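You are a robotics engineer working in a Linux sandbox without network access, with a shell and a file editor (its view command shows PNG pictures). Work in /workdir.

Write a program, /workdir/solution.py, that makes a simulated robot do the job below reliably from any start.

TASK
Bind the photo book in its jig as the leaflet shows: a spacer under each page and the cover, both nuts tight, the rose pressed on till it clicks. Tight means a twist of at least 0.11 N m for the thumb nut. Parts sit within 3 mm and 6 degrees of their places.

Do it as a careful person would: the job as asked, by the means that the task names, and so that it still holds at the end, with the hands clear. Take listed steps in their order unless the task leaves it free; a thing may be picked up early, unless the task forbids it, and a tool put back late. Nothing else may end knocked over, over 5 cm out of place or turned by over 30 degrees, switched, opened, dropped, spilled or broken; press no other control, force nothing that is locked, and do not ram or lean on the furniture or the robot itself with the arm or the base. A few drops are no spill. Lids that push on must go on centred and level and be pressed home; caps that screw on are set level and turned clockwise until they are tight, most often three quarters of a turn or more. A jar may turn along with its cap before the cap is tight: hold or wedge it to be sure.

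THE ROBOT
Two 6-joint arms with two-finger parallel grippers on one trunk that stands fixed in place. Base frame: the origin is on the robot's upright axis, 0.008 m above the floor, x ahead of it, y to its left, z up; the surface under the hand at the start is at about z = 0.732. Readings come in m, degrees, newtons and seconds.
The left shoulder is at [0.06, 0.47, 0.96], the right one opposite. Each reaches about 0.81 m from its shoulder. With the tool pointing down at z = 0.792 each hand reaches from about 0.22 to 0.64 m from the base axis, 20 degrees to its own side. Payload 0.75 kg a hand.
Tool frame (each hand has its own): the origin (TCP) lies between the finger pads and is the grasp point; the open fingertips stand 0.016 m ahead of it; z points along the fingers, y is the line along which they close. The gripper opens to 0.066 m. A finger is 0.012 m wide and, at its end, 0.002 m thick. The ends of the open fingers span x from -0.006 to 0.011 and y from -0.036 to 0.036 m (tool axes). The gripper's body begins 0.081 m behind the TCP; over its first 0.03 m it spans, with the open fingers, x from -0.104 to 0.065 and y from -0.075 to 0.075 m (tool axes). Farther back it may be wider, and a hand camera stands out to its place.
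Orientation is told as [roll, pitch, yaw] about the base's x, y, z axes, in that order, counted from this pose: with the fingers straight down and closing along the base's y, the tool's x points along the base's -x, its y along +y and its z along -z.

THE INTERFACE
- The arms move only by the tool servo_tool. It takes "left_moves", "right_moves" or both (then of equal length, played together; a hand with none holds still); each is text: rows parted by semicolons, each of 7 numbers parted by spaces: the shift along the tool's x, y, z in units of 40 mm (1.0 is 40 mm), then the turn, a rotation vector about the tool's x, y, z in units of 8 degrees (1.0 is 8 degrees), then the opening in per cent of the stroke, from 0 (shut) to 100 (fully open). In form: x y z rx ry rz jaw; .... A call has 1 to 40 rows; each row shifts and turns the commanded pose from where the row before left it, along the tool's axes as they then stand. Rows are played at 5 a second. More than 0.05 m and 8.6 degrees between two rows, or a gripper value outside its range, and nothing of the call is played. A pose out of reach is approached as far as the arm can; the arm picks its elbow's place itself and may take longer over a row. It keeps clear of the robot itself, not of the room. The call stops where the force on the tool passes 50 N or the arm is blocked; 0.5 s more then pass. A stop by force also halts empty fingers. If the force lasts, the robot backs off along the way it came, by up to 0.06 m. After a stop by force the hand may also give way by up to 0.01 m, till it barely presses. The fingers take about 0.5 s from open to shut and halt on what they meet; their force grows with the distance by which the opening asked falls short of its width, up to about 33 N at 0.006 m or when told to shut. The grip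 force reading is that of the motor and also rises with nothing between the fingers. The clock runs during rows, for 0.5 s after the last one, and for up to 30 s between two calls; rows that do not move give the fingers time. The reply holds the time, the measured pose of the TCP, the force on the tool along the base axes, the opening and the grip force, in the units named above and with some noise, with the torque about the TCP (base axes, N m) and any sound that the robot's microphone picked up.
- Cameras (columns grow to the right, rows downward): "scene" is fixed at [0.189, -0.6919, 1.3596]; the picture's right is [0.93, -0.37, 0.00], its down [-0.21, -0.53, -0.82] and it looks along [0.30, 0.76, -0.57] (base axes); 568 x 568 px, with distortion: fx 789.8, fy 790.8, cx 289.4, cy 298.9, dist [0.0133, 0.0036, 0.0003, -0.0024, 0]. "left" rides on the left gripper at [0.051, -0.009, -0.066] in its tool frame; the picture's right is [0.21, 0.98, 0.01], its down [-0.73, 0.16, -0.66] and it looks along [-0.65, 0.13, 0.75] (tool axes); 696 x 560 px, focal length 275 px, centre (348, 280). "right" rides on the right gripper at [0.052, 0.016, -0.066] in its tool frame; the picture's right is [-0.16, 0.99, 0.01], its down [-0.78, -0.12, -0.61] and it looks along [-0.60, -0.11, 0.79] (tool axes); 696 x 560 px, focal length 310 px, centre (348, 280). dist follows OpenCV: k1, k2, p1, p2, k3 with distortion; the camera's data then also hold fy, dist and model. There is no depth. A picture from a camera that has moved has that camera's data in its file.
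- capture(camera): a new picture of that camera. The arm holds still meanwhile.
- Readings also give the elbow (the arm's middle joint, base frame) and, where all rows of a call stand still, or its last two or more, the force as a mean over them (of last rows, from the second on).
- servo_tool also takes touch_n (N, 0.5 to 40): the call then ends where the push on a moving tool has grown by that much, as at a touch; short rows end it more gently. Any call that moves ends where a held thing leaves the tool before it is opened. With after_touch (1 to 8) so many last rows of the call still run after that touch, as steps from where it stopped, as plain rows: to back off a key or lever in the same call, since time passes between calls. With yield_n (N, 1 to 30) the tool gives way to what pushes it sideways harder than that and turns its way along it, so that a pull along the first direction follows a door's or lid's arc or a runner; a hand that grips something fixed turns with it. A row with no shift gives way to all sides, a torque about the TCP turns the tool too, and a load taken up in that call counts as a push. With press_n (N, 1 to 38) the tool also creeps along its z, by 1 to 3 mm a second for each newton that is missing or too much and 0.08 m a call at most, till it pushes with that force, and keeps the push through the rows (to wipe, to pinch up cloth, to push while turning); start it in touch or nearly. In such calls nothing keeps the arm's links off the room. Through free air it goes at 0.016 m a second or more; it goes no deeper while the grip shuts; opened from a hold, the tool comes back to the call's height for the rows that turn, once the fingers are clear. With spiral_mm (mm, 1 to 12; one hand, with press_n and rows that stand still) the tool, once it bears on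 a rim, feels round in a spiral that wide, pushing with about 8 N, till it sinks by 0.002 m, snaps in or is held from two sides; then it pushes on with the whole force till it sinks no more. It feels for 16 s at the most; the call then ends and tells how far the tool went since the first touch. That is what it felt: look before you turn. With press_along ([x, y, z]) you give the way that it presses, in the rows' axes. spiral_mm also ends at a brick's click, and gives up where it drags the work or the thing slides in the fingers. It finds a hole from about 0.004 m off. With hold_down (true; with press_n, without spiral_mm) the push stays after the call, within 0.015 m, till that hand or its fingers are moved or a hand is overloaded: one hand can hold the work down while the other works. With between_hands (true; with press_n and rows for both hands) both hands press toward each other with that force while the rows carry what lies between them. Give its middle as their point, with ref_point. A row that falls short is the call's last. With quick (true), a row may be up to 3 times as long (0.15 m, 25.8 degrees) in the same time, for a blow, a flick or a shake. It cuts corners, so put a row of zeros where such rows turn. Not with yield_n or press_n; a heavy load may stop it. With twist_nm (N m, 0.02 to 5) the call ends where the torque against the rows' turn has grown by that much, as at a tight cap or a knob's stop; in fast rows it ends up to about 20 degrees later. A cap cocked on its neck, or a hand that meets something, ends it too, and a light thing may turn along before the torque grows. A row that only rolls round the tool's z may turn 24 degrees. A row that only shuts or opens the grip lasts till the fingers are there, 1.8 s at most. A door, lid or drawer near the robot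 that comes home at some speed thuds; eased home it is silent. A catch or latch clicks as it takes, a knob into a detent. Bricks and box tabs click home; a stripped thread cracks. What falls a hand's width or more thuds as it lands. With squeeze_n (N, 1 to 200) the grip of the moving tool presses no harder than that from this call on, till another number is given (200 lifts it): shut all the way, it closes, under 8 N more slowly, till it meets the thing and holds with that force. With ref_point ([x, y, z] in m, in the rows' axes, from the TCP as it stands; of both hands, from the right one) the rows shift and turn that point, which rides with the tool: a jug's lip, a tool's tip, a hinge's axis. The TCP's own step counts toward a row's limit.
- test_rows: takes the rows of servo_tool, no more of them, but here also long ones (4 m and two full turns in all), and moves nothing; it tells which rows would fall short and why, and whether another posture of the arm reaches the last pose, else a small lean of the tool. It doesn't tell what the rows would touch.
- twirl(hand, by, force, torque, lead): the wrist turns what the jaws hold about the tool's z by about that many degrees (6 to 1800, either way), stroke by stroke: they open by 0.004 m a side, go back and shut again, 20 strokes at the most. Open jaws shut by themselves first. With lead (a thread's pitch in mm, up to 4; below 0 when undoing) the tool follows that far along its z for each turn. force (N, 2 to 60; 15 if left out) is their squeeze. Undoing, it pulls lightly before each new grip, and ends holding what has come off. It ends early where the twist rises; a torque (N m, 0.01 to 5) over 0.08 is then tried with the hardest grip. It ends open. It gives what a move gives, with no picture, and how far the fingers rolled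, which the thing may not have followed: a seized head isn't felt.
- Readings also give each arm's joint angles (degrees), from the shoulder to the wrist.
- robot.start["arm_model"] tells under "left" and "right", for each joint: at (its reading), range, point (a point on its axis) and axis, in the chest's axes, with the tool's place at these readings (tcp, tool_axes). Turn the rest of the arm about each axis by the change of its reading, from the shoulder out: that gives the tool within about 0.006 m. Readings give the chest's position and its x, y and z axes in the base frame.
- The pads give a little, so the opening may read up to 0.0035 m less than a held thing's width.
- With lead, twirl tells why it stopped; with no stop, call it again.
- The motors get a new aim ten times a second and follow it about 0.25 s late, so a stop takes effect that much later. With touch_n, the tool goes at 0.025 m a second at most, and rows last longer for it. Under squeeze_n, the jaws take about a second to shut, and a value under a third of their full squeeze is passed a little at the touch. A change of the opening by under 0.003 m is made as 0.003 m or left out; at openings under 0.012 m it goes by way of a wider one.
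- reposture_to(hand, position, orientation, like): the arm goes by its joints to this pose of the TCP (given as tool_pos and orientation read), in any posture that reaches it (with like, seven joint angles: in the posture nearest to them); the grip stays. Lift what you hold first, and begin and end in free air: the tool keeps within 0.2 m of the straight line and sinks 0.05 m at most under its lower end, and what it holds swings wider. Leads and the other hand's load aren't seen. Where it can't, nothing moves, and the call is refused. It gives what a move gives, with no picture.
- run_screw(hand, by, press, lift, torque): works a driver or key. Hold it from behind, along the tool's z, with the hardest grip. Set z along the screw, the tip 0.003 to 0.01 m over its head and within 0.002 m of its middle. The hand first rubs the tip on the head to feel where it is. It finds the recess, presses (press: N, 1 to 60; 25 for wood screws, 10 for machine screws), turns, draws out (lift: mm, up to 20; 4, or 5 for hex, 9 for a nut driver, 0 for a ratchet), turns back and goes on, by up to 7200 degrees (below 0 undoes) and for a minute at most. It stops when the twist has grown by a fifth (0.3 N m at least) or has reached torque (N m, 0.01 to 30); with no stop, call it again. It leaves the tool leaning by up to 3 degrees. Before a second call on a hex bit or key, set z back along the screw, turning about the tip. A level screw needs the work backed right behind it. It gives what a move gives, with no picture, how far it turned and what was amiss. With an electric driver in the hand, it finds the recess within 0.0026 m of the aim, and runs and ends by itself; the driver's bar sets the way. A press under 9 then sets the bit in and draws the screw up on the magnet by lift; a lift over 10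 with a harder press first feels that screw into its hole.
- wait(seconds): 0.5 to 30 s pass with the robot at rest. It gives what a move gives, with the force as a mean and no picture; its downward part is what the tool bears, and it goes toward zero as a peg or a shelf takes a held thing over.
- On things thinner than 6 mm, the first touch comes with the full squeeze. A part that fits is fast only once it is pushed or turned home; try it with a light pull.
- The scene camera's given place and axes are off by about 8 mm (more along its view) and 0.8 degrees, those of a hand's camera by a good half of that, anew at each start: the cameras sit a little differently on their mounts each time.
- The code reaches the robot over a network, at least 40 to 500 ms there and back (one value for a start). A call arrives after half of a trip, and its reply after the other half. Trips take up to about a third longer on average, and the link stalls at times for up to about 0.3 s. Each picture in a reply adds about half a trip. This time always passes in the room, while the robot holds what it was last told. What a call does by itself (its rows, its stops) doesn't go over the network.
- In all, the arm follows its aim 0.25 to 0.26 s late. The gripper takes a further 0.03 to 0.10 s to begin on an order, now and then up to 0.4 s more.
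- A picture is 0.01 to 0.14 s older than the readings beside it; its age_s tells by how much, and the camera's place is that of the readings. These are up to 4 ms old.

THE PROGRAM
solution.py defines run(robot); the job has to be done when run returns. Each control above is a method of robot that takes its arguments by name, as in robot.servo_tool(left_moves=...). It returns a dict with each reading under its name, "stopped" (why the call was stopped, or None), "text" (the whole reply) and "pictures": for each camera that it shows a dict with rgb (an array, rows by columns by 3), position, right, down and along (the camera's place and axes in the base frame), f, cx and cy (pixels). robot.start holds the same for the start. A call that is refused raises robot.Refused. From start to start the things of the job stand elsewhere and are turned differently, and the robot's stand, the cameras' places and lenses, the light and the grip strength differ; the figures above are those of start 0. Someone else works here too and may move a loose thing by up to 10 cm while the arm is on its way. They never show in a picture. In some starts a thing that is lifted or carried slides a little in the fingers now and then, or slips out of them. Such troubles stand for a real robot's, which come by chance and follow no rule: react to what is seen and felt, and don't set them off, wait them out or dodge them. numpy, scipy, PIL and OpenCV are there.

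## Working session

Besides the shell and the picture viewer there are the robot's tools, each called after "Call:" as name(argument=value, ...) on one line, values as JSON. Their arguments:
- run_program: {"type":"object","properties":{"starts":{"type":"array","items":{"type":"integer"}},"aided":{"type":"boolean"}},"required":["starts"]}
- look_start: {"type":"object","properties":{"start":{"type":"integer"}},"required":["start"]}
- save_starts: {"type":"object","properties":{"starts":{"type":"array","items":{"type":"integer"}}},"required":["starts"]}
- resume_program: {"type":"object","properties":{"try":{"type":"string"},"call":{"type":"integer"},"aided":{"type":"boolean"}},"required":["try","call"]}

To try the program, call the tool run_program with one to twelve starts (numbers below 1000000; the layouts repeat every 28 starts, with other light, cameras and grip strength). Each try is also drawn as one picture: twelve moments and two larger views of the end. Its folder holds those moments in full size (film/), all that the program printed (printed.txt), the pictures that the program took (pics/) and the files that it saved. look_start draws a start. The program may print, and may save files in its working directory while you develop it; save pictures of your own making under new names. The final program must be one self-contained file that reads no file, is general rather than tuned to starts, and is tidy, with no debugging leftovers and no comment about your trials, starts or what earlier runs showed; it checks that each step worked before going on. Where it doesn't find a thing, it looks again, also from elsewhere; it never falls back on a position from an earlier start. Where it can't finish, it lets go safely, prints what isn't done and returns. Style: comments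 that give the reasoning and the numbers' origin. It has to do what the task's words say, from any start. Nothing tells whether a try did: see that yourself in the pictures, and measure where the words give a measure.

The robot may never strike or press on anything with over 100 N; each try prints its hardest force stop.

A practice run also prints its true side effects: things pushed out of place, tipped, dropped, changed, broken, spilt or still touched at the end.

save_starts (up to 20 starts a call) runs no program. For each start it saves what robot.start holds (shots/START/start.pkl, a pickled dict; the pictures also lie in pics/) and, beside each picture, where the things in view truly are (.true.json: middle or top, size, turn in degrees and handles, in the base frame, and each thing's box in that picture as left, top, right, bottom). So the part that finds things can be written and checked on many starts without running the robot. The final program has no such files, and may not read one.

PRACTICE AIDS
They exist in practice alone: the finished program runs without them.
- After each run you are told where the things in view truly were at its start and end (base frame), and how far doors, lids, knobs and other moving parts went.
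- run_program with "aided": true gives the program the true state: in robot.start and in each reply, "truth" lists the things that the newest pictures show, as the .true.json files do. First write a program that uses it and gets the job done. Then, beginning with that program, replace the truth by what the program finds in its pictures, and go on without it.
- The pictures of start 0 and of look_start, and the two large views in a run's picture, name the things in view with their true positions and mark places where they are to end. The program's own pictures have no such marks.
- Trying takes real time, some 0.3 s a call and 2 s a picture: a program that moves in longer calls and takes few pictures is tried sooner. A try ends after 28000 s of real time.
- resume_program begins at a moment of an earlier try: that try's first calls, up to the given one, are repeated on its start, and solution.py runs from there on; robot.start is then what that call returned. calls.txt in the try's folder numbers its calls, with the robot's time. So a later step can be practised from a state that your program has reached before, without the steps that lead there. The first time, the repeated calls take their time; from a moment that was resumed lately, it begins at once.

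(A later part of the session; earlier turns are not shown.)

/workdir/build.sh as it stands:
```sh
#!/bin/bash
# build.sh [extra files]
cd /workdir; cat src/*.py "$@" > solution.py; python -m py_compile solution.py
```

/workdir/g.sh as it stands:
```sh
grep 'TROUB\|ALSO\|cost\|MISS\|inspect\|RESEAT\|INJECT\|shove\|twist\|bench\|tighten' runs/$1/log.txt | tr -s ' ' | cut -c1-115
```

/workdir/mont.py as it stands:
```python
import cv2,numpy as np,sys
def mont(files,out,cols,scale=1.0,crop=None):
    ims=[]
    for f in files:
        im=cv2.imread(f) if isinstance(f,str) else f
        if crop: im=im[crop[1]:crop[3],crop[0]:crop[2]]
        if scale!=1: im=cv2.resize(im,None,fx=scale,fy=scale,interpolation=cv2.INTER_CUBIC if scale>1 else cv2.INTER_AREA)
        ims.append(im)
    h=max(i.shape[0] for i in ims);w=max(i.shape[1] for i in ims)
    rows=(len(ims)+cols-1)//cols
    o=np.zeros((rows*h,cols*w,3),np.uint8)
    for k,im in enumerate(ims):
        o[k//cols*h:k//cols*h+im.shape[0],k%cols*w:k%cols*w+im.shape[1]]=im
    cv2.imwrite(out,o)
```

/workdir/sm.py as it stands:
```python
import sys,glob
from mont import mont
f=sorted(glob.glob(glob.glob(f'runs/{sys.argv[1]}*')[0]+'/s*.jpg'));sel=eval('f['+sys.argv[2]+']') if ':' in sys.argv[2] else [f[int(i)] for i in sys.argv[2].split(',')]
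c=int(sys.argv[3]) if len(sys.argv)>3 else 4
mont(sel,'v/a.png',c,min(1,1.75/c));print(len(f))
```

```bash
cd /workdir && ./g.sh 045_start125; grep -A10 shove runs/045_start125/log.txt | cut -c1-100 | head -30; cat runs/045_start125/printed.txt
```

```text
 4 blue left cost 12.0 STOP [298.44 177.6 752.28] tilt 20 u -14 t 231.0
 13 shove pink left cost 95.2 False [220.15 188.04 752.36] [37.55 -5.83 0. ] tilt 40
 17 pink left cost 22.5 [252.96 181.19 752.31] tilt 35 u -38 t 368.0
 27 spacer right cost 0.0 [253.46 -90.6 751.81] tilt 20 u 14 t 213.7
 36 blue left cost 0.0 [490.08 119.18 742.56] tilt 20 u -14 t 444.0
 13 shove pink left cost 95.2 False [220.15 188.04 752.36] [37.55 -5.83  0.  ] tilt 40
 13       home 2 [ 0.14  1.09 -0.21 -0.07 -0.18  1.45]
 13       home 6 [ 1.04 -0.68  0.11 -0.08 -0.23  1.04]
 13       home 1 [ 0.39  1.18  1.01 -0.28 -0.17  0.65]
 13       nohome [-0.33  0.43  1.58 -0.37 -0.04  0.4 ]
 13       nohome [-1.38 -0.3   1.97 -0.16  0.32 -0.03]
 13       nohome [-2.01 -1.15  1.65 -0.11  0.41 -0.1 ]
 13       nohome [-2.03 -1.9   1.63 -0.01  0.69 -0.17]
 13       nohome [ 1.5  -0.99  1.81 -0.07  0.29 -0.05]
 17 pink left cost 22.5  [252.96 181.19 752.31] tilt 35 u -38 t 368.0
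 17     book [-0.15 -0.23  0.01 -0.01 -0.01 -0.02] q0.93
```

```bash
cd /workdir && ./build.sh h.py && df -h /workdir | tail -1
```

```text
/dev/vda        252G   43G   39G  52% /
```

Call:
run_program(starts=[150,153,156,160,161,165,152,163,166,158])

```text
start 150: the program ran to its end; ended at 1945 s after 1154 calls; force stops 0; side effects: none; picture: runs/046_start150/film.png
truly, at the start (base frame, m): spacer strip middle [0.374, -0.008, 0.739], turned 1.0 degrees; book page middle [0.563, 0.072, 0.744], turned 72.0 degrees; spacer strip middle [0.375, -0.054, 0.739], turned 1.0 degrees; book page middle [0.511, -0.308, 0.744], turned -105.0 degrees; spacer strip middle [0.384, -0.104, 0.738], turned -18.0 degrees; book page middle [0.422, -0.307, 0.744], turned -110.0 degrees; spacer strip middle [0.388, -0.15, 0.738], turned 12.0 degrees; book page middle [0.473, 0.098, 0.744], turned -109.0 degrees; spacer strip middle [0.384, -0.171, 0.738], turned 10.0 degrees; book cover middle [0.397, 0.127, 0.744], turned 77.0 degrees; thumb nut middle [0.608, -0.215, 0.736], turned 177.0 degrees; thumb nut middle [0.585, -0.102, 0.736], turned 20.0 degrees; rose button middle [0.609, -0.296, 0.738], turned 179.0 degrees; board rest middle [0.464, -0.308, 0.736], turned -96.0 degrees; pink mailer left inner wall middle [0.456, -0.438, 0.732], turned to -0.0 degrees (shut 90.0, open 0.0); board rest middle [0.474, 0.1, 0.735], turned -106.0 degrees
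truly, at the end (base frame, m): book page middle [0.517, -0.117, 0.741], turned -95.0 degrees; book page middle [0.518, -0.118, 0.747], turned -96.0 degrees; book page middle [0.518, -0.118, 0.754], turned -95.0 degrees; book page middle [0.518, -0.118, 0.761], turned -95.0 degrees; book cover middle [0.518, -0.118, 0.769], turned -96.0 degrees; thumb nut middle [0.535, -0.155, 0.774], turned 112.0 degrees; thumb nut middle [0.541, -0.084, 0.774], turned -71.0 degrees; rose button middle [0.511, -0.117, 0.776], turned -68.0 degrees; pink mailer left front ear middle [0.348, -0.465, 0.732], turned to -0.0 degrees (shut 90.0, open 0.0); pink mailer front wall middle [0.297, -0.546, 0.732], turned to 0.0 degrees (shut 90.0, open 0.0); pink mailer left outer wall middle [0.421, -0.495, 0.732], turned to -0.0 degrees (shut 90.0, open 0.0); pink mailer left wall top middle [0.439, -0.466, 0.732], turned to -0.0 degrees (shut 90.0, open 0.0); pink mailer middle [0.364, -0.588, 0.732], turned -121.0 degrees; pink mailer left inner wall middle [0.456, -0.438, 0.732], turned to -0.0 degrees (shut 90.0, open 0.0); shop counter middle [0.418, 0.308, 0.746], turned -102.0 degrees; pink mailer right front ear middle [0.248, -0.629, 0.732], turned to -0.0 degrees (shut 90.0, open 0.0)
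truly, parts that move: pink mailer left inner wall turns from 90 (shut) to 0 (open) degrees: -0 at the start, -0 to -0 on the way, -0 at the end; pink mailer left front ear turns from 90 (shut) to 0 (open) degrees: -0 at the start, -0 to -0 on the way, -0 at the end; pink mailer left outer wall turns from 90 (shut) to 0 (open) degrees: -0 at the start, -0 to -0 on the way, -0 at the end; pink mailer left wall top turns from 90 (shut) to 0 (open) degrees: -0 at the start, -0 to -0 on the way, -0 at the end; pink mailer front wall turns from 90 (shut) to 0 (open) degrees: 0 at the start, 0 to 0 on the way, 0 at the end; pink mailer right front ear turns from 90 (shut) to 0 (open) degrees: -0 at the start, -0 to -0 on the way, -0 at the end
The book is bound, the rose has clicked, and both nuts are tight.

start 153: the program ran to its end; ended at 2564 s after 1290 calls; force stops 1, the hardest at 50 N; side effects: none; picture: runs/046_start153/film.png
truly, at the start (base frame, m): spacer strip middle [0.264, 0.041, 0.752], turned -9.0 degrees; spacer strip middle [0.265, -0.011, 0.752], turned 9.0 degrees; book page middle [0.3, 0.174, 0.752], turned 84.0 degrees; spacer strip middle [0.262, -0.057, 0.752], turned -16.0 degrees; book page middle [0.297, -0.274, 0.753], turned 115.0 degrees; spacer strip middle [0.252, -0.093, 0.75], turned 0.0 degrees; book page middle [0.384, -0.248, 0.753], turned 95.0 degrees; spacer strip middle [0.253, -0.144, 0.747], turned -1.0 degrees; book cover middle [0.389, 0.158, 0.753], turned 67.0 degrees; thumb nut middle [0.513, 0.004, 0.745], turned -11.0 degrees; thumb nut middle [0.524, -0.131, 0.745], turned 80.0 degrees; rose button middle [0.348, -0.111, 0.747], turned -11.0 degrees; board rest middle [0.283,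 -0.027, 0.744], turned 1.0 degrees; book back board middle [0.413, -0.047, 0.762], turned -87.0 degrees; board rest middle [0.303, 0.173, 0.744], turned -103.0 degrees; rose pot middle [0.34, 0.318, 0.754], turned -83.0 degrees
truly, at the end (base frame, m): spacer strip middle [0.432, -0.046, 0.757], turned -87.0 degrees; book page middle [0.413, -0.048, 0.749], turned -87.0 degrees; spacer strip middle [0.432, -0.046, 0.75], turned -87.0 degrees; book page middle [0.413, -0.047, 0.756], turned -87.0 degrees; spacer strip middle [0.432, -0.046, 0.764], turned -87.0 degrees; book page middle [0.413, -0.047, 0.762], turned -87.0 degrees; book page middle [0.413, -0.047, 0.769], turned -87.0 degrees; spacer strip middle [0.432, -0.046, 0.77], turned -87.0 degrees; book cover middle [0.413, -0.046, 0.776], turned -87.0 degrees; thumb nut middle [0.434, -0.081, 0.781], turned -13.0 degrees; thumb nut middle [0.523, -0.127, 0.747], turned 127.0 degrees; rose button middle [0.348, -0.111, 0.747], turned -11.0 degrees; chimney middle [0.334, 0.391, 0.754], turned -59.0 degrees; shop counter middle [0.257, 0.377, 0.756], turned -64.0 degrees; pink mailer left front ear middle [0.262, -0.415, 0.74], turned to -0.0 degrees (shut 90.0, open 0.0); pink mailer left outer wall middle [0.341, -0.417, 0.74], turned to -0.0 degrees (shut 90.0, open 0.0)
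truly, parts that move: pink mailer left inner wall turns from 90 (shut) to 0 (open) degrees: -0 at the start, -0 to -0 on the way, -0 at the end; pink mailer left front ear turns from 90 (shut) to 0 (open) degrees: -0 at the start, -0 to -0 on the way, -0 at the end; pink mailer left outer wall turns from 90 (shut) to 0 (open) degrees: -0 at the start, -0 to -0 on the way, -0 at the end; pink mailer left wall top turns from 90 (shut) to 0 (open) degrees: -0 at the start, -0 to -0 on the way, -0 at the end
Looking again, since the left arm stopped short: out of reach.
Looking again, since the fingers did not get down to the part.
Looking again, since the fingers did not close on the part.
Looking again, since the fingers did not get down to the part.
Looking again, since the fingers did not close on the part.
Looking again, since the part is no longer where it was.
Looking again, since the left arm stopped short: stopped in row 9 (left hand): the force on the tool passed its limit at 50 N (the readings are from after the stop); the commanded pose is now the measured one.
Looking again, since no nut part is to be seen.
Looking again, since no nut part is to be seen.
Looking again, since no nut part is to be seen.
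Looking again, since no nut part is to be seen.
Looking again, since no nut part is to be seen.
Looking again, since no nut part is to be seen.
Looking again, since no nut part is to be seen.
Not done: nut, rose (7 tries at it failed).

start 156: the program ran to its end; ended at 1877 s after 967 calls; force stops 0; side effects: none; picture: runs/046_start156/film.png
truly, at the start (base frame, m): spacer strip middle [0.372, 0.101, 0.751], turned -1.0 degrees; book page middle [0.476, -0.188, 0.752], turned -56.0 degrees; spacer strip middle [0.374, 0.019, 0.751], turned -15.0 degrees; book page middle [0.366, 0.217, 0.753], turned 78.0 degrees; spacer strip middle [0.363, -0.016, 0.751], turned 5.0 degrees; book page middle [0.396, -0.23, 0.752], turned -36.0 degrees; spacer strip middle [0.39, -0.046, 0.751], turned 18.0 degrees; book page middle [0.551, 0.212, 0.753], turned 87.0 degrees; spacer strip middle [0.376, -0.114, 0.741], turned -1.0 degrees; book cover middle [0.452, 0.215, 0.754], turned 90.0 degrees; thumb nut middle [0.618, 0.038, 0.745], turned 130.0 degrees; thumb nut middle [0.594, -0.004, 0.745], turned 51.0 degrees; rose button middle [0.48, -0.072, 0.747], turned 87.0 degrees; rose pot middle [0.465, 0.375, 0.754], turned -58.0 degrees; dress form middle [0.355, 0.348, 0.755], turned -126.0 degrees; board rest middle [0.457, 0.218, 0.744], turned -91.0 degrees
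truly, at the end (base frame, m): book page middle [0.529, 0.015, 0.749], turned -85.0 degrees; book page middle [0.529, 0.015, 0.756], turned -85.0 degrees; book page middle [0.529, 0.015, 0.763], turned -84.0 degrees; book page middle [0.529, 0.016, 0.77], turned -85.0 degrees; spacer strip middle [0.376, -0.114, 0.741], turned -1.0 degrees; book cover middle [0.447, 0.216, 0.754], turned 89.0 degrees; thumb nut middle [0.618, 0.038, 0.745], turned 130.0 degrees; thumb nut middle [0.547, 0.122, 0.745], turned 8.0 degrees; rose button middle [0.48, -0.072, 0.747], turned 87.0 degrees; shop counter middle [0.335, 0.4, 0.755], turned -49.0 degrees; dress form middle [0.355, 0.348, 0.755], turned -126.0 degrees; pink mailer left front ear middle [0.401, -0.417, 0.74], turned to -0.0 degrees (shut 90.0, open 0.0); chimney middle [0.455, 0.451, 0.755], turned -63.0 degrees; pink mailer front wall middle [0.423, -0.511, 0.74], turned to 0.0 degrees (shut 90.0, open 0.0); rose pot middle [0.465, 0.375, 0.754], turned -58.0 degrees; rose pot middle [0.5, 0.443, 0.754], turned -145.0 degrees
truly, parts that move: pink mailer left inner wall turns from 90 (shut) to 0 (open) degrees: -0 at the start, -0 to -0 on the way, -0 at the end; pink mailer left outer wall turns from 90 (shut) to 0 (open) degrees: -0 at the start, -0 to -0 on the way, -0 at the end; pink mailer left wall top turns from 90 (shut) to 0 (open) degrees: -0 at the start, -0 to -0 on the way, -0 at the end; pink mailer left front ear turns from 90 (shut) to 0 (open) degrees: -0 at the start, -0 to -0 on the way, -0 at the end; pink mailer front wall turns from 90 (shut) to 0 (open) degrees: 0 at the start, 0 to 0 on the way, 0 at the end
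Looking again, since the part did not go on.
Looking again, since no green part is to be seen.
Looking again, since no green part is to be seen.
Looking again, since no green part is to be seen.
Looking again, since no green part is to be seen.
Looking again, since no green part is to be seen.
Looking again, since no green part is to be seen.
Looking again, since no green part is to be seen.
Not done: green, spacer, cover, nut, nut, rose (7 tries at it failed).

start 160: the program ran to its end; ended at 2114 s after 1078 calls; force stops 0; side effects: none; picture: runs/046_start160/film.png
truly, at the start (base frame, m): spacer strip middle [0.322, 0.091, 0.754], turned 3.0 degrees; book page middle [0.393, 0.183, 0.755], turned -95.0 degrees; spacer strip middle [0.304, 0.024, 0.754], turned 8.0 degrees; book page middle [0.575, 0.182, 0.755], turned -88.0 degrees; spacer strip middle [0.305, -0.017, 0.754], turned -13.0 degrees; book page middle [0.333, -0.195, 0.756], turned 85.0 degrees; spacer strip middle [0.297, -0.061, 0.754], turned -11.0 degrees; book page middle [0.482, 0.186, 0.755], turned 73.0 degrees; spacer strip middle [0.282, -0.084, 0.754], turned -20.0 degrees; book cover middle [0.251, -0.202, 0.757], turned -95.0 degrees; thumb nut middle [0.527, 0.02, 0.748], turned 173.0 degrees; thumb nut middle [0.524, -0.097, 0.748], turned 123.0 degrees; rose button middle [0.489, -0.133, 0.75], turned -69.0 degrees; board rest middle [0.292, -0.198, 0.748], turned -84.0 degrees; board rest middle [0.298, -0.006, 0.747], turned -11.0 degrees; book back board middle [0.46, -0.031, 0.765], turned -94.0 degrees
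truly, at the end (base frame, m): spacer strip middle [0.479, -0.032, 0.767], turned 86.0 degrees; book page middle [0.46, -0.031, 0.752], turned -94.0 degrees; spacer strip middle [0.479, -0.032, 0.774], turned 86.0 degrees; book page middle [0.46, -0.031, 0.759], turned -94.0 degrees; spacer strip middle [0.479, -0.032, 0.747], turned -94.0 degrees; book page middle [0.46, -0.031, 0.766], turned -94.0 degrees; spacer strip middle [0.479, -0.033, 0.754], turned -94.0 degrees; book page middle [0.46, -0.031, 0.772], turned -94.0 degrees; spacer strip middle [0.479, -0.032, 0.76], turned -94.0 degrees; book cover middle [0.46, -0.03, 0.779], turned -94.0 degrees; thumb nut middle [0.482, 0.002, 0.784], turned 92.0 degrees; thumb nut middle [0.477, -0.067, 0.784], turned -174.0 degrees; rose button middle [0.453, -0.03, 0.786], turned -166.0 degrees; pink mailer middle [0.273, -0.492, 0.744], turned -99.0 degrees; pink mailer left outer wall middle [0.29, -0.384, 0.744], turned to -0.0 degrees (shut 90.0, open 0.0); pink mailer back wall middle [0.352, -0.504, 0.744], turned to -0.0 degrees (shut 90.0, open 0.0)
truly, parts that move: pink mailer left inner wall turns from 90 (shut) to 0 (open) degrees: -0 at the start, -0 to -0 on the way, -0 at the end; pink mailer left outer wall turns from 90 (shut) to 0 (open) degrees: -0 at the start, -0 to -0 on the way, -0 at the end; pink mailer left wall top turns from 90 (shut) to 0 (open) degrees: -0 at the start, -0 to -0 on the way, -0 at the end; pink mailer back wall turns from 90 (shut) to 0 (open) degrees: -0 at the start, -0 to -0 on the way, -0 at the end
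Looking again, since the fingers did not close on the part.
Looking again, since the fingers did not get down beside the part.
The book is bound, the rose has clicked, and both nuts are tight.

start 161: the program ran to its end; ended at 2156 s after 1040 calls; force stops 0; side effects: none; picture: runs/046_start161/film.png
truly, at the start (base frame, m): spacer strip middle [0.31, 0.062, 0.752], turned -4.0 degrees; book page middle [0.337, -0.231, 0.755], turned -93.0 degrees; spacer strip middle [0.293, 0.033, 0.752], turned -12.0 degrees; book page middle [0.495, 0.116, 0.755], turned -105.0 degrees; spacer strip middle [0.302, -0.026, 0.752], turned 2.0 degrees; book page middle [0.41, 0.14, 0.755], turned 66.0 degrees; spacer strip middle [0.285, -0.088, 0.752], turned -23.0 degrees; book page middle [0.25, -0.219, 0.755], turned 89.0 degrees; spacer strip middle [0.284, -0.131, 0.752], turned -11.0 degrees; book cover middle [0.326, 0.167, 0.755], turned -107.0 degrees; thumb nut middle [0.481, -0.096, 0.747], turned 32.0 degrees; thumb nut middle [0.461, -0.28, 0.747], turned 6.0 degrees; rose button middle [0.42, -0.255, 0.749], turned 42.0 degrees; book back board middle [0.409, -0.06, 0.765], turned -97.0 degrees; board rest middle [0.289, -0.224, 0.746], turned -100.0 degrees; board rest middle [0.29, -0.033, 0.746], turned -7.0 degrees
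truly, at the end (base frame, m): spacer strip middle [0.429, -0.062, 0.774], turned 84.0 degrees; book page middle [0.409, -0.06, 0.752], turned -96.0 degrees; spacer strip middle [0.428, -0.062, 0.767], turned -97.0 degrees; book page middle [0.409, -0.06, 0.759], turned -97.0 degrees; spacer strip middle [0.429, -0.062, 0.746], turned -96.0 degrees; book page middle [0.409, -0.059, 0.765], turned -97.0 degrees; spacer strip middle [0.428, -0.063, 0.753], turned -97.0 degrees; book page middle [0.409, -0.06, 0.772], turned -96.0 degrees; spacer strip middle [0.428, -0.063, 0.76], turned -97.0 degrees; book cover middle [0.409, -0.06, 0.78], turned -97.0 degrees; thumb nut middle [0.424, -0.098, 0.785], turned 74.0 degrees; shop counter middle [0.323, 0.38, 0.758], turned -108.0 degrees; chimney middle [0.368, 0.374, 0.758], turned -129.0 degrees; pink mailer left back ear middle [0.332, -0.472, 0.743], turned to 0.0 degrees (shut 90.0, open 0.0); pink mailer left outer wall middle [0.254, -0.459, 0.743], turned to -0.0 degrees (shut 90.0, open 0.0); pink mailer left wall top middle [0.254, -0.425, 0.743], turned to -0.0 degrees (shut 90.0, open 0.0)
truly, parts that move: pink mailer left back ear turns from 90 (shut) to 0 (open) degrees: 0 at the start, 0 to 0 on the way, 0 at the end; pink mailer left outer wall turns from 90 (shut) to 0 (open) degrees: -0 at the start, -0 to -0 on the way, -0 at the end; pink mailer left wall top turns from 90 (shut) to 0 (open) degrees: -0 at the start, -0 to -0 on the way, -0 at the end; pink mailer left inner wall turns from 90 (shut) to 0 (open) degrees: -0 at the start, -0 to -0 on the way, -0 at the end; pink mailer left lid wing turns from 90 (shut) to 0 (open) degrees: 0 at the start, 0 to 0 on the way, 0 at the end
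The book is bound, the rose has clicked, and both nuts are tight.

start 165: the program ran to its end; ended at 2658 s after 1770 calls; force stops 0; side effects: none; picture: runs/046_start165/film.png
truly, at the start (base frame, m): spacer strip middle [0.395, 0.051, 0.749], turned 13.0 degrees; book page middle [0.607, 0.188, 0.76], turned -102.0 degrees; spacer strip middle [0.408, -0.003, 0.759], turned 3.0 degrees; book page middle [0.539, -0.262, 0.76], turned -113.0 degrees; spacer strip middle [0.404, -0.022, 0.759], turned 6.0 degrees; book page middle [0.442, 0.181, 0.76], turned -89.0 degrees; spacer strip middle [0.424, -0.075, 0.756], turned 13.0 degrees; book page middle [0.445, -0.234, 0.76], turned 39.0 degrees; spacer strip middle [0.433, -0.117, 0.754], turned 13.0 degrees; book cover middle [0.522, 0.184, 0.761], turned 91.0 degrees; thumb nut middle [0.35, -0.206, 0.753], turned -19.0 degrees; thumb nut middle [0.65, -0.163, 0.753], turned -180.0 degrees; rose button middle [0.535, -0.118, 0.755], turned 0.0 degrees; board rest middle [0.382, -0.067, 0.752], turned -21.0 degrees; board rest middle [0.522, 0.184, 0.752], turned -89.0 degrees; dress form middle [0.389, 0.315, 0.764], turned -31.0 degrees
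truly, at the end (base frame, m): spacer strip middle [0.578, -0.028, 0.766], turned 90.0 degrees; book page middle [0.558, -0.028, 0.757], turned -90.0 degrees; spacer strip middle [0.578, -0.028, 0.779], turned 90.0 degrees; book page middle [0.559, -0.028, 0.764], turned -90.0 degrees; spacer strip middle [0.578, -0.028, 0.772], turned 90.0 degrees; book page middle [0.559, -0.028, 0.771], turned -90.0 degrees; spacer strip middle [0.578, -0.028, 0.759], turned 90.0 degrees; book page middle [0.559, -0.028, 0.778], turned -90.0 degrees; spacer strip middle [0.578, -0.028, 0.752], turned 90.0 degrees; book cover middle [0.558, -0.028, 0.785], turned -90.0 degrees; thumb nut middle [0.578, -0.064, 0.79], turned -6.0 degrees; thumb nut middle [0.578, 0.007, 0.79], turned 23.0 degrees; rose button middle [0.55, -0.028, 0.792], turned -30.0 degrees; pink mailer left front ear middle [0.381, -0.498, 0.749], turned to -0.0 degrees (shut 90.0, open 0.0); chimney middle [0.455, 0.407, 0.762], turned -125.0 degrees; dress form middle [0.389, 0.315, 0.764], turned -31.0 degrees
truly, parts that move: pink mailer left inner wall turns from 90 (shut) to 0 (open) degrees: -0 at the start, -0 to -0 on the way, -0 at the end; pink mailer left front ear turns from 90 (shut) to 0 (open) degrees: -0 at the start, -0 to -0 on the way, -0 at the end
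Looking again, since the fingers did not get down beside the part.
Looking again, since the part did not go on.
The book is bound, the rose has clicked, and both nuts are tight.

start 152: the program ran to its end; ended at 2211 s after 1332 calls; force stops 0; side effects: none; picture: runs/046_start152/film.png
truly, at the start (base frame, m): spacer strip middle [0.388, 0.135, 0.758], turned -15.0 degrees; book page middle [0.458, -0.137, 0.761], turned 92.0 degrees; spacer strip middle [0.372, 0.105, 0.759], turned -18.0 degrees; book page middle [0.511, 0.238, 0.761], turned 102.0 degrees; spacer strip middle [0.361, 0.073, 0.759], turned -10.0 degrees; book page middle [0.363, -0.14, 0.761], turned -99.0 degrees; spacer strip middle [0.362, 0.023, 0.759], turned -11.0 degrees; book page middle [0.418, 0.226, 0.761], turned -65.0 degrees; spacer strip middle [0.349, -0.018, 0.759], turned -8.0 degrees; book cover middle [0.592, 0.25, 0.762], turned -85.0 degrees; thumb nut middle [0.535, -0.072, 0.753], turned 70.0 degrees; thumb nut middle [0.587, -0.051, 0.753], turned 23.0 degrees; rose button middle [0.562, -0.143, 0.755], turned 85.0 degrees; board rest middle [0.348, 0.061, 0.752], turned -9.0 degrees; board rest middle [0.414, -0.141, 0.752], turned -90.0 degrees; board rest middle [0.514, 0.239, 0.752], turned -85.0 degrees
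truly, at the end (base frame, m): book page middle [0.51, 0.048, 0.757], turned -89.0 degrees; book page middle [0.51, 0.048, 0.764], turned -89.0 degrees; book page middle [0.51, 0.048, 0.77], turned -89.0 degrees; book page middle [0.51, 0.048, 0.777], turned -89.0 degrees; spacer strip middle [0.53, 0.049, 0.778], turned -89.0 degrees; book cover middle [0.51, 0.049, 0.784], turned -88.0 degrees; thumb nut middle [0.53, 0.015, 0.789], turned -148.0 degrees; thumb nut middle [0.528, 0.084, 0.789], turned 112.0 degrees; rose button middle [0.503, 0.049, 0.791], turned 153.0 degrees; dress form middle [0.356, 0.418, 0.763], turned -65.0 degrees; pink mailer front wall middle [0.326, -0.453, 0.749], turned to 0.0 degrees (shut 90.0, open 0.0); shop counter middle [0.401, 0.44, 0.763], turned -75.0 degrees; pink mailer right front ear middle [0.318, -0.549, 0.749], turned to -0.0 degrees (shut 90.0, open 0.0); pink mailer left front ear middle [0.337, -0.358, 0.749], turned to -0.0 degrees (shut 90.0, open 0.0); pink mailer middle [0.405, -0.461, 0.749], turned -96.0 degrees; chimney middle [0.448, 0.483, 0.764], turned -78.0 degrees
truly, parts that move: pink mailer left inner wall turns from 90 (shut) to 0 (open) degrees: -0 at the start, -0 to -0 on the way, -0 at the end; pink mailer left wall top turns from 90 (shut) to 0 (open) degrees: -0 at the start, -0 to -0 on the way, -0 at the end; pink mailer left outer wall turns from 90 (shut) to 0 (open) degrees: -0 at the start, -0 to -0 on the way, -0 at the end; pink mailer left front ear turns from 90 (shut) to 0 (open) degrees: -0 at the start, -0 to -0 on the way, -0 at the end; pink mailer front wall turns from 90 (shut) to 0 (open) degrees: 0 at the start, 0 to 0 on the way, 0 at the end; pink mailer right front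 ear turns from 90 (shut) to 0 (open) degrees: -0 at the start, -0 to -0 on the way, -0 at the end
The book is bound, the rose has clicked, and both nuts are tight.

start 163: the program ran to its end; ended at 1094 s after 592 calls; force stops 3, the hardest at 51 N; side effects: none; picture: runs/046_start163/film.png
truly, at the start (base frame, m): spacer strip middle [0.414, -0.035, 0.742], turned -5.0 degrees; book page middle [0.496, 0.073, 0.745], turned 72.0 degrees; spacer strip middle [0.41, -0.083, 0.742], turned -5.0 degrees; book page middle [0.576, 0.069, 0.745], turned -107.0 degrees; spacer strip middle [0.4, -0.141, 0.742], turned 11.0 degrees; book page middle [0.4, -0.334, 0.744], turned 92.0 degrees; spacer strip middle [0.387, -0.194, 0.742], turned -14.0 degrees; book page middle [0.481, -0.365, 0.744], turned 83.0 degrees; spacer strip middle [0.398, -0.225, 0.742], turned -5.0 degrees; book cover middle [0.403, 0.091, 0.745], turned -89.0 degrees; thumb nut middle [0.545, -0.228, 0.737], turned 139.0 degrees; thumb nut middle [0.666, -0.242, 0.737], turned 137.0 degrees; rose button middle [0.613, -0.299, 0.739], turned -61.0 degrees; board rest middle [0.44, -0.346, 0.735], turned -111.0 degrees; board rest middle [0.423, -0.129, 0.735], turned -12.0 degrees; board rest middle [0.492, 0.073, 0.736], turned -94.0 degrees
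truly, at the end (base frame, m): spacer strip middle [0.583, -0.148, 0.748], turned 85.0 degrees; book page middle [0.563, -0.146, 0.744], turned -95.0 degrees; book page middle [0.562, -0.147, 0.751], turned -95.0 degrees; spacer strip middle [0.582, -0.148, 0.755], turned -95.0 degrees; book page middle [0.562, -0.146, 0.758], turned -95.0 degrees; spacer strip middle [0.583, -0.149, 0.741], turned 85.0 degrees; book cover middle [0.56, -0.146, 0.772], turned -96.0 degrees; thumb nut middle [0.666, -0.242, 0.737], turned 137.0 degrees; rose button middle [0.613, -0.299, 0.739], turned -61.0 degrees; pink mailer left inner wall middle [0.407, -0.5, 0.732], turned to -0.0 degrees (shut 90.0, open 0.0); pink mailer left front ear middle [0.329, -0.578, 0.732], turned to -0.0 degrees (shut 90.0, open 0.0); pink mailer left wall top middle [0.407, -0.533, 0.732], turned to -0.0 degrees (shut 90.0, open 0.0); pink mailer left outer wall middle [0.407, -0.566, 0.732], turned to -0.0 degrees (shut 90.0, open 0.0); board rest middle [0.44, -0.346, 0.735], turned -111.0 degrees; shop counter middle [0.452, 0.302, 0.748], turned -60.0 degrees; pink mailer left back ear middle [0.485, -0.58, 0.732], turned to 0.0 degrees (shut 90.0, open 0.0)
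truly, parts that move: pink mailer left inner wall turns from 90 (shut) to 0 (open) degrees: -0 at the start, -0 to -0 on the way, -0 at the end; pink mailer left front ear turns from 90 (shut) to 0 (open) degrees: -0 at the start, -0 to -0 on the way, -0 at the end; pink mailer left wall top turns from 90 (shut) to 0 (open) degrees: -0 at the start, -0 to -0 on the way, -0 at the end; pink mailer left outer wall turns from 90 (shut) to 0 (open) degrees: -0 at the start, -0 to -0 on the way, -0 at the end; pink mailer left back ear turns from 90 (shut) to 0 (open) degrees: 0 at the start, 0 to 0 on the way, 0 at the end
Looking again, since the book does not lie as it did.
Looking again, since the right arm stopped short: stopped in row 3 (right hand): the force on the tool passed its limit at 50 N (the readings are from after the stop); the commanded pose is now the measured one.
Looking again, since the right arm stopped short: stopped in row 3 (right hand): the force on the tool passed its limit at 50 N (the readings are from after the stop); the commanded pose is now the measured one.
Looking again, since the right arm stopped short: stopped in row 2 (right hand): the force on the tool passed its limit at 51 N (the readings are from after the stop); the commanded pose is now the measured one.
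Not done: nut, nut, rose (4 tries at it failed).

start 166: the program ran to its end; ended at 3707 s after 2269 calls; force stops 0; side effects: none; picture: runs/046_start166/film.png
truly, at the start (base frame, m): spacer strip middle [0.406, 0.096, 0.747], turned 0.0 degrees; book page middle [0.581, 0.24, 0.749], turned -79.0 degrees; spacer strip middle [0.431, 0.043, 0.747], turned 0.0 degrees; book page middle [0.491, 0.22, 0.749], turned -68.0 degrees; spacer strip middle [0.403, 0.028, 0.747], turned -1.0 degrees; book page middle [0.402, 0.2, 0.749], turned -66.0 degrees; spacer strip middle [0.409, -0.041, 0.747], turned -16.0 degrees; book page middle [0.509, -0.15, 0.748], turned 110.0 degrees; spacer strip middle [0.418, -0.084, 0.747], turned 1.0 degrees; book cover middle [0.416, -0.193, 0.749], turned 110.0 degrees; thumb nut middle [0.676, 0.16, 0.741], turned 30.0 degrees; thumb nut middle [0.629, -0.048, 0.741], turned -3.0 degrees; rose button middle [0.619, -0.232, 0.743], turned 5.0 degrees; board rest middle [0.47, -0.175, 0.74], turned -57.0 degrees; pink mailer left inner wall middle [0.421, -0.348, 0.737], turned to -0.0 degrees (shut 90.0, open 0.0); pink mailer left wall top middle [0.435, -0.378, 0.737], turned to -0.0 degrees (shut 90.0, open 0.0)
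truly, at the end (base frame, m): book page middle [0.578, 0.036, 0.745], turned -83.0 degrees; book page middle [0.578, 0.036, 0.752], turned -84.0 degrees; book page middle [0.578, 0.036, 0.759], turned -84.0 degrees; book page middle [0.578, 0.037, 0.766], turned -84.0 degrees; book cover middle [0.577, 0.037, 0.773], turned -84.0 degrees; thumb nut middle [0.601, 0.004, 0.778], turned -101.0 degrees; shop counter middle [0.392, 0.46, 0.751], turned -132.0 degrees; dress form middle [0.394, 0.402, 0.751], turned -53.0 degrees; pink mailer left front ear middle [0.383, -0.453, 0.737], turned to -0.0 degrees (shut 90.0, open 0.0); chimney middle [0.471, 0.458, 0.751], turned -99.0 degrees; pink mailer left wall top middle [0.435, -0.378, 0.737], turned to -0.0 degrees (shut 90.0, open 0.0); pink mailer front wall middle [0.422, -0.541, 0.737], turned to 0.0 degrees (shut 90.0, open 0.0); pink mailer left outer wall middle [0.449, -0.409, 0.737], turned to -0.0 degrees (shut 90.0, open 0.0); pink mailer left inner wall middle [0.421, -0.348, 0.737], turned to -0.0 degrees (shut 90.0, open 0.0); rose pot middle [0.483, 0.383, 0.75], turned -48.0 degrees; pink mailer middle [0.494, -0.508, 0.737], turned -65.0 degrees
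truly, parts that move: pink mailer left inner wall turns from 90 (shut) to 0 (open) degrees: -0 at the start, -0 to -0 on the way, -0 at the end; pink mailer left wall top turns from 90 (shut) to 0 (open) degrees: -0 at the start, -0 to -0 on the way, -0 at the end; pink mailer left front ear turns from 90 (shut) to 0 (open) degrees: -0 at the start, -0 to -0 on the way, -0 at the end; pink mailer front wall turns from 90 (shut) to 0 (open) degrees: 0 at the start, 0 to 0 on the way, 0 at the end; pink mailer left lid wing turns from 90 (shut) to 0 (open) degrees: 0 at the start, 0 to 0 on the way, 0 at the end; pink mailer left outer wall turns from 90 (shut) to 0 (open) degrees: -0 at the start, -0 to -0 on the way, -0 at the end
Looking again, since the part did not go on.
Looking again, since the part did not go on.
Looking again, since the part did not go on.
The book is bound, the rose has clicked, and both nuts are tight.

start 158: the program ran to its end; ended at 2121 s after 1467 calls; force stops 0; side effects: none; picture: runs/046_start158/film.png
truly, at the start (base frame, m): spacer strip middle [0.329, 0.113, 0.76], turned -3.0 degrees; book page middle [0.5, 0.211, 0.762], turned -107.0 degrees; spacer strip middle [0.334, 0.06, 0.76], turned -12.0 degrees; book page middle [0.582, 0.203, 0.762], turned 71.0 degrees; spacer strip middle [0.324, 0.017, 0.76], turned 6.0 degrees; book page middle [0.412, 0.215, 0.762], turned 79.0 degrees; spacer strip middle [0.336, -0.008, 0.76], turned 9.0 degrees; book page middle [0.407, -0.156, 0.762], turned -45.0 degrees; spacer strip middle [0.333, -0.06, 0.76], turned -14.0 degrees; book cover middle [0.32, -0.192, 0.763], turned -69.0 degrees; thumb nut middle [0.595, 0.046, 0.755], turned 168.0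 degrees; thumb nut middle [0.601, -0.2, 0.755], turned 136.0 degrees; rose button middle [0.428, 0.114, 0.757], turned 174.0 degrees; board rest middle [0.367, -0.179, 0.754], turned -65.0 degrees; lace reel middle [0.479, -0.27, 0.758], turned 126.0 degrees; board rest middle [0.333, 0.013, 0.754], turned -6.0 degrees
truly, at the end (base frame, m): book cover middle [0.494, 0.02, 0.787], turned -97.0 degrees; thumb nut middle [0.518, 0.053, 0.792], turned 19.0 degrees; thumb nut middle [0.509, -0.018, 0.792], turned 122.0 degrees; rose button middle [0.486, 0.021, 0.795], turned -76.0 degrees; pink mailer middle [0.274, -0.456, 0.75], turned -78.0 degrees; pink mailer back wall middle [0.352, -0.439, 0.75], turned to -0.0 degrees (shut 90.0, open 0.0); pink mailer front wall middle [0.196, -0.472, 0.75], turned to 0.0 degrees (shut 90.0, open 0.0); pink mailer left outer wall middle [0.251, -0.349, 0.75], turned to -0.0 degrees (shut 90.0, open 0.0); pink mailer left back ear middle [0.33, -0.345, 0.75], turned to 0.0 degrees (shut 90.0, open 0.0); pink mailer right outer wall middle [0.296, -0.562, 0.75], turned to -0.0 degrees (shut 90.0, open 0.0); pink mailer right back ear middle [0.37, -0.534, 0.75], turned to 0.0 degrees (shut 90.0, open 0.0); pink mailer left front ear middle [0.178, -0.377, 0.75], turned to -0.0 degrees (shut 90.0, open 0.0); pink mailer left wall top middle [0.244, -0.316, 0.75], turned to -0.0 degrees (shut 90.0, open 0.0); pink mailer lid middle [0.428, -0.423, 0.75], turned to -0.0 degrees (shut 90.0, open 0.0); pink mailer right front ear middle [0.217, -0.566, 0.75], turned to -0.0 degrees (shut 90.0, open 0.0); pink mailer right wall top middle [0.303, -0.595, 0.75], turned to -0.0 degrees (shut 90.0, open 0.0)
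truly, parts that move: pink mailer left lid wing turns from 90 (shut) to 0 (open) degrees: 0 at the start, 0 to 0 on the way, 0 at the end; pink mailer back wall turns from 90 (shut) to 0 (open) degrees: -0 at the start, -0 to -0 on the way, -0 at the end; pink mailer front wall turns from 90 (shut) to 0 (open) degrees: 0 at the start, 0 to 0 on the way, 0 at the end; pink mailer left back ear turns from 90 (shut) to 0 (open) degrees: 0 at the start, 0 to 0 on the way, 0 at the end; pink mailer left inner wall turns from 90 (shut) to 0 (open) degrees: -0 at the start, -0 to -0 on the way, -0 at the end; pink mailer left wall top turns from 90 (shut) to 0 (open) degrees: -0 at the start, -0 to -0 on the way, -0 at the end; pink mailer left outer wall turns from 90 (shut) to 0 (open) degrees: -0 at the start, -0 to -0 on the way, -0 at the end; pink mailer right outer wall turns from 90 (shut) to 0 (open) degrees: -0 at the start, -0 to -0 on the way, -0 at the end
Looking again, since the left arm stopped short: stopped in row 9 (left hand): the held thing left the tool; the commanded pose is now the measured one.
Looking again, since the left arm stopped short: stopped in row 12 (left hand): the held thing left the tool; the commanded pose is now the measured one.
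The book is bound, the rose has clicked, and both nuts are tight.
```

```bash
cd /workdir; ./g.sh 046_start153 | grep -v MISS | head -48; echo; tail -n 400 runs/046_start153/log.txt | awk '/ nut (left|right) cost/{n++} n>=2' | head -40 | cut -c1-130
```

```text
 0 bench [413.9 -42.28 742.21] -86.1 scale 0.970 13
 0 spacer right cost 0.0 [253.74 -90.85 752.7 ] tilt 20 u -14 t 129.3
 12 blue left cost 12.0 STOP [299.11 177.09 752.25] tilt 20 u -14 t 203.3
 21 shove pink left cost 93.6 False [220.6 187.51 752.1 ] [37.55 -5.86 0. ] tilt 40
 21 TROUBLE mount the left arm stopped short: out of reach
 29 shove pink left cost 118.0 False [220.53 187.59 752.06] [37.56 -5.76 0. ] tilt 40
 33 pink left cost 23.5 [253.26 181.29 752.32] tilt 35 u -38 t 341.1
 43 spacer right cost 0.0 [265.45 -8.69 753.48] tilt 20 u 14 t 188.7
 51 blue left cost 0.0 [460.15 89.27 741.99] tilt 20 u -14 t 407.8
 61 spacer right cost 0.0 [264.32 43.82 753.5 ] tilt 20 u -14 t 459.4
 69 yellow right cost 0.0 [ 300.31 -270.77 752.9 ] tilt 20 u 5 t 567.7
 79 spacer right cost 0.0 [263.33 -55.02 752.41] tilt 20 u -14 t 619.9
 87 green right cost 0.0 [ 387.06 -244.3 752.75] tilt 20 u 14 t 655.4
101 shove spacer right cost 26.7 True [ 254.46 -142.65 746.81] [ -0.09 -14. -0. ] tilt 0
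101 TROUBLE mount the fingers did not get down to the part
109 shove spacer right cost 50.7 True [ 254.52 -142.41 747.54] [ -0.08 -14. -0. ] tilt 0
113 spacer right cost 0.0 [ 254.73 -161.51 742.6 ] tilt 20 u 14 t 806.4
116 TROUBLE mount the fingers did not close on the part
124 shove spacer right cost 24.0 True [ 254.33 -169.58 746.27] [ -0.14 -14. -0. ] tilt 0
124 TROUBLE mount the fingers did not get down to the part
132 shove spacer right cost 50.7 True [ 254.43 -169.63 746.46] [ -0.14 -14. -0. ] tilt 0
136 spacer right cost 0.0 [ 252.78 -188.55 742.28] tilt 20 u 14 t 943.4
144 cover left cost 0.0 [387.69 161.8 751.68] tilt 20 u -14 t 521.0
154 nut right cost 0.0 [ 525.89 -124.96 750.95] tilt 0 u -2 t 1003.0
157 TROUBLE mount the fingers did not close on the part
161 nut right cost 5.6 [513.21 10.05 750.95] tilt 25 u -3 t 1131.5
177 inspect [ 0.16 -0.08 0.25 -0.33 -0.03 -0.08] q0.96 seat [-0.12 -0.48 -0.4 -0.33 -0.03 -0.52]
177 tighten right tilt 0 span 338 t 1233.7
183 TROUBLE tighten the part is no longer where it was
187 inspect [-1.69 -0.05 3.2 -0.61 -5.47 -2. ] q0.96 seat [ 1.18 -0.48 2.83 -0.59 -5.47 -2.4 ]
187 RESEAT cost 0.3
189 TROUBLE tighten the left arm stopped short: stopped in row 9 (left hand): the force on the tool passed its limi
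193 inspect [-0.54 -1.21 -0.25 0.4 -1.13 0.94] q0.97 seat [ 1.66 -1.38 2.98 0.06 -7.09 -1.53]
193 RESEAT cost 0.4
200 inspect [-0.19 0.17 0.1 -0.24 -0.06 0. ] q0.90 seat [-1.22 -0.31 -0.51 -0.34 0.55 0.25]
200 tighten right tilt 0 span 338 t 1582.7
211 twist 0.142 proud 0.45
211 TROUBLE mount no nut part is to be seen
211 TROUBLE mount no nut part is to be seen
211 TROUBLE mount no nut part is to be seen
211 TROUBLE mount no nut part is to be seen
211 TROUBLE mount no nut part is to be seen
211 TROUBLE mount no nut part is to be seen
211 TROUBLE mount no nut part is to be seen

161 nut right cost 5.6  [513.21  10.05 750.95] tilt 25 u -3 t 1131.5
161     book [ 0.16  0.28 -0.11 -0.02  0.01  0.  ] q0.97
161     posts [0.08 0.21 0.18] q0.90 0.93
162     see nut [ 0.1  -0.55  0.68  0.04  0.28 -0.  ] z10.22 q0.98
163     see nut [-0.03 -0.17  0.7  -0.02  0.62 -0.  ] z10.25 q0.96
164       home 4 [ 0.38 -0.16 -0.91 -0.64  0.17  0.31]
164       home 1 [-0.88 -1.73 -0.01  0.21 -0.75  0.23]
164     shut op 16.2 gf 33.3 F [-7.9, -6.5, 1.9] M [0.11, -0.25, 0.03]
164     hold [ 0.13 -0.06  0.75 -0.17  1.45 -0.02] q0.97 op16.2
165     hold [-0.03  0.01  0.07 -0.96  0.17  0.01] q0.97 op16.2
166     book [ 2.31  0.08  1.23  0.05  0.03 -0.08] q0.72
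166     posts [ 0.04 -0.05 -0.04] q0.62 0.48
166       home 3 [-0.27 -0.12 -0.92 -0.15 -0.06 -0.08]
166       in [-0.27 -0.12  0.98 -0.15 -0.06 -0.08]
166       in [-0.27 -0.12  0.98 -0.15 -0.06 -0.18]
166       in [-0.27 -0.12  0.98 -0.15 -0.06 -0.18]
166       in [-0.27 -0.12  0.98 -0.15 -0.06 -0.18]
166       bear 1 [-0.53 -1.04 -0.85  0.02  0.31 -0.4 ]
166       bear 3 [-0.43 -0.95 -0.95  0.12  0.32 -0.3 ]
166     hold [ 0.01 -0.03  0.25 -0.15  0.01  0.  ] q0.97 op16.2
167     book [-2.47 -0.42 -1.15 -0.05  0.   -0.16] q0.96
167     posts [ 0.11  0.   -0.07] q0.84 0.47
167     MISSED [-0.47]
167     hold [ 0.01  0.01  0.09 -0.31  0.08  0.  ] q0.97 op16.2
168     book [-0.35  0.36 -0.1  -0.01  0.01 -0.04] q0.97
168     posts [0.33 0.11 0.43] q0.78 0.48
168     hold [ 0.01 -0.04 -0.27 -0.17 -0.03  0.  ] q0.93 op16.2
169     book [ 0.05 -0.   -0.23 -0.04  0.    0.01] q0.96
169     posts [-0.1  -0.08 -0.01] q0.83 0.94
169     hold [-0.08  0.   -0.14  0.17 -0.02 -0.  ] q0.94 op16.2
170     book [-0.61  0.02 -0.08 -0.01  0.01 -0.11] q0.96
170     posts [ 0.12  0.07 -0.06] q0.81 0.48
170       home 8 [ 0.19 -0.39 -0.47  0.1  -0.33  0.25]
170       in [-0.87 -1.4  -1.69  0.22 -0.59 -0.3 ]
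170       in [-0.33 -0.97 -3.89  1.23 -0.86 -0.99]
170     hold [ 0.15  0.18  0.39 -0.16  0.04 -0.  ] q0.97 op16.2
171     book [ 0.44 -1.41  1.31  0.08  0.01  1.  ] q0.91
171     posts [0.05 0.25 0.1 ] q0.80 0.48
171     see nut [0.64 0.16 0.04 0.   0.01 0.  ] z51.25 q0.98
172     book [ 0.61  0.27 -1.09 -0.04 -0.01 -1.46] q0.98
```

```bash
cd /workdir && grep -E '^(154|155|156|157|17[7-9]|18[0-9]) ' runs/046_start153/log.txt | cut -c1-200; python sm.py 046_start153 155,156,157,158,181,182,187,188 4
```

```text
154 SAVED at10 call 637 t 1063.8
154 nut right cost 0.0  [ 525.89 -124.96  750.95] tilt 0 u -2 t 1003.0
154     book [ 0.12 -0.3  -0.13  0.02  0.01  0.03] q0.95
154     posts [-0.07  0.32 -0.09] q0.80 0.75
155     see nut [-0.02  0.09  0.3  -0.06 -0.13  0.  ] z9.72 q0.96
156     see nut [ 2.77  1.34  2.53 -7.96  9.02 -9.12] z12.02 q0.88
157       home 9 [ 0.02  0.27 -0.96 -0.22 -0.13  0.06]
157       home 2 [-1.35 -1.17  0.14  0.14 -0.61  0.06]
157     shut op 11.2 gf 33.0 F [3.5, 3.2, 1.9] M [-0.13, -0.05, 0.0]
157   TROUBLE mount the fingers did not close on the part
177   inspect [ 0.16 -0.08  0.25 -0.33 -0.03 -0.08] q0.96 seat [-0.12 -0.48 -0.4  -0.33 -0.03 -0.52]
177 tighten right tilt 0 span 338 t 1233.7
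177       bow [-10.   -17.32   0.  ] 0.0
177     see nut [ 0.44  0.93 -0.73  0.1   0.11  0.  ] z51.40 q0.93
178     see nut [ 0.03 -0.02 -0.12  0.05  0.12 -0.  ] z51.28 q0.96
179     book [ 0.5   0.37 -0.04  0.01  0.05 -0.09] q0.86
179     posts [-0.45  0.08  0.07] q0.66 0.96
180       nohome [-0.49  0.33 -1.72 -0.39  0.32 -0.04]
180     stroke [-1 -1  5  4  1  0  2 -2  1  2 -3  5  2 -3] lv-1.7 lo [-0.8 -1.  -2.1 -0.6  0.3] hi [ 0.1  0.2 -1.3 -0.2  0.6] op15.8 proud 4.2
180     see nut [-0.44 -0.28 -0.45 -0.12 -0.02 -0.  ] z50.85 q0.95
181     book [-0.74  0.09 -0.08  0.    0.02  0.21] q0.96
181     posts [-0.13 -0.24  0.02] q0.73 0.96
182       home 5 [-0.23 -0.48 -0.76 -0.31  0.01  0.26]
182     stroke [-1 -3  3  2  0  0 -8 -4 -1 -4  1  5 -2 -1] lv-0.8 lo [-0.4 -1.2 -2.  -0.4 -0. ] hi [ 0.6 -0.3 -1.   0.4  0.1] op17.2 proud 3.8
182     see nut [-3.84 -1.76  1.8   1.17 -8.43 -4.66] z52.78 q0.57
183   TROUBLE tighten the part is no longer where it was
183       bow [-20.   -34.64   0.  ] 0.0
187   inspect [-1.69 -0.05  3.2  -0.61 -5.47 -2.  ] q0.96 seat [ 1.18 -0.48  2.83 -0.59 -5.47 -2.4 ]
187   RESEAT cost 0.3
187     see cover [-0.01  0.06  0.08  0.07 -0.28 -0.02] z34.92 q0.97
188     see cover [ 0.07 -0.14  0.21  0.1  -0.22 -0.02] z35.14 q0.98
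189       home 1 [ 0.27  0.1   1.3   0.38 -0.66 -0.06]
189   TROUBLE tighten the left arm stopped short: stopped in row 9 (left hand): the force on the tool passed its limit at 50 N (the readings are from after the stop); the commanded pose is now the mea
189       bow [-10.   -17.32   0.  ] 0.0
189       bow [-30.   -51.96   0.  ] 0.0
211
```

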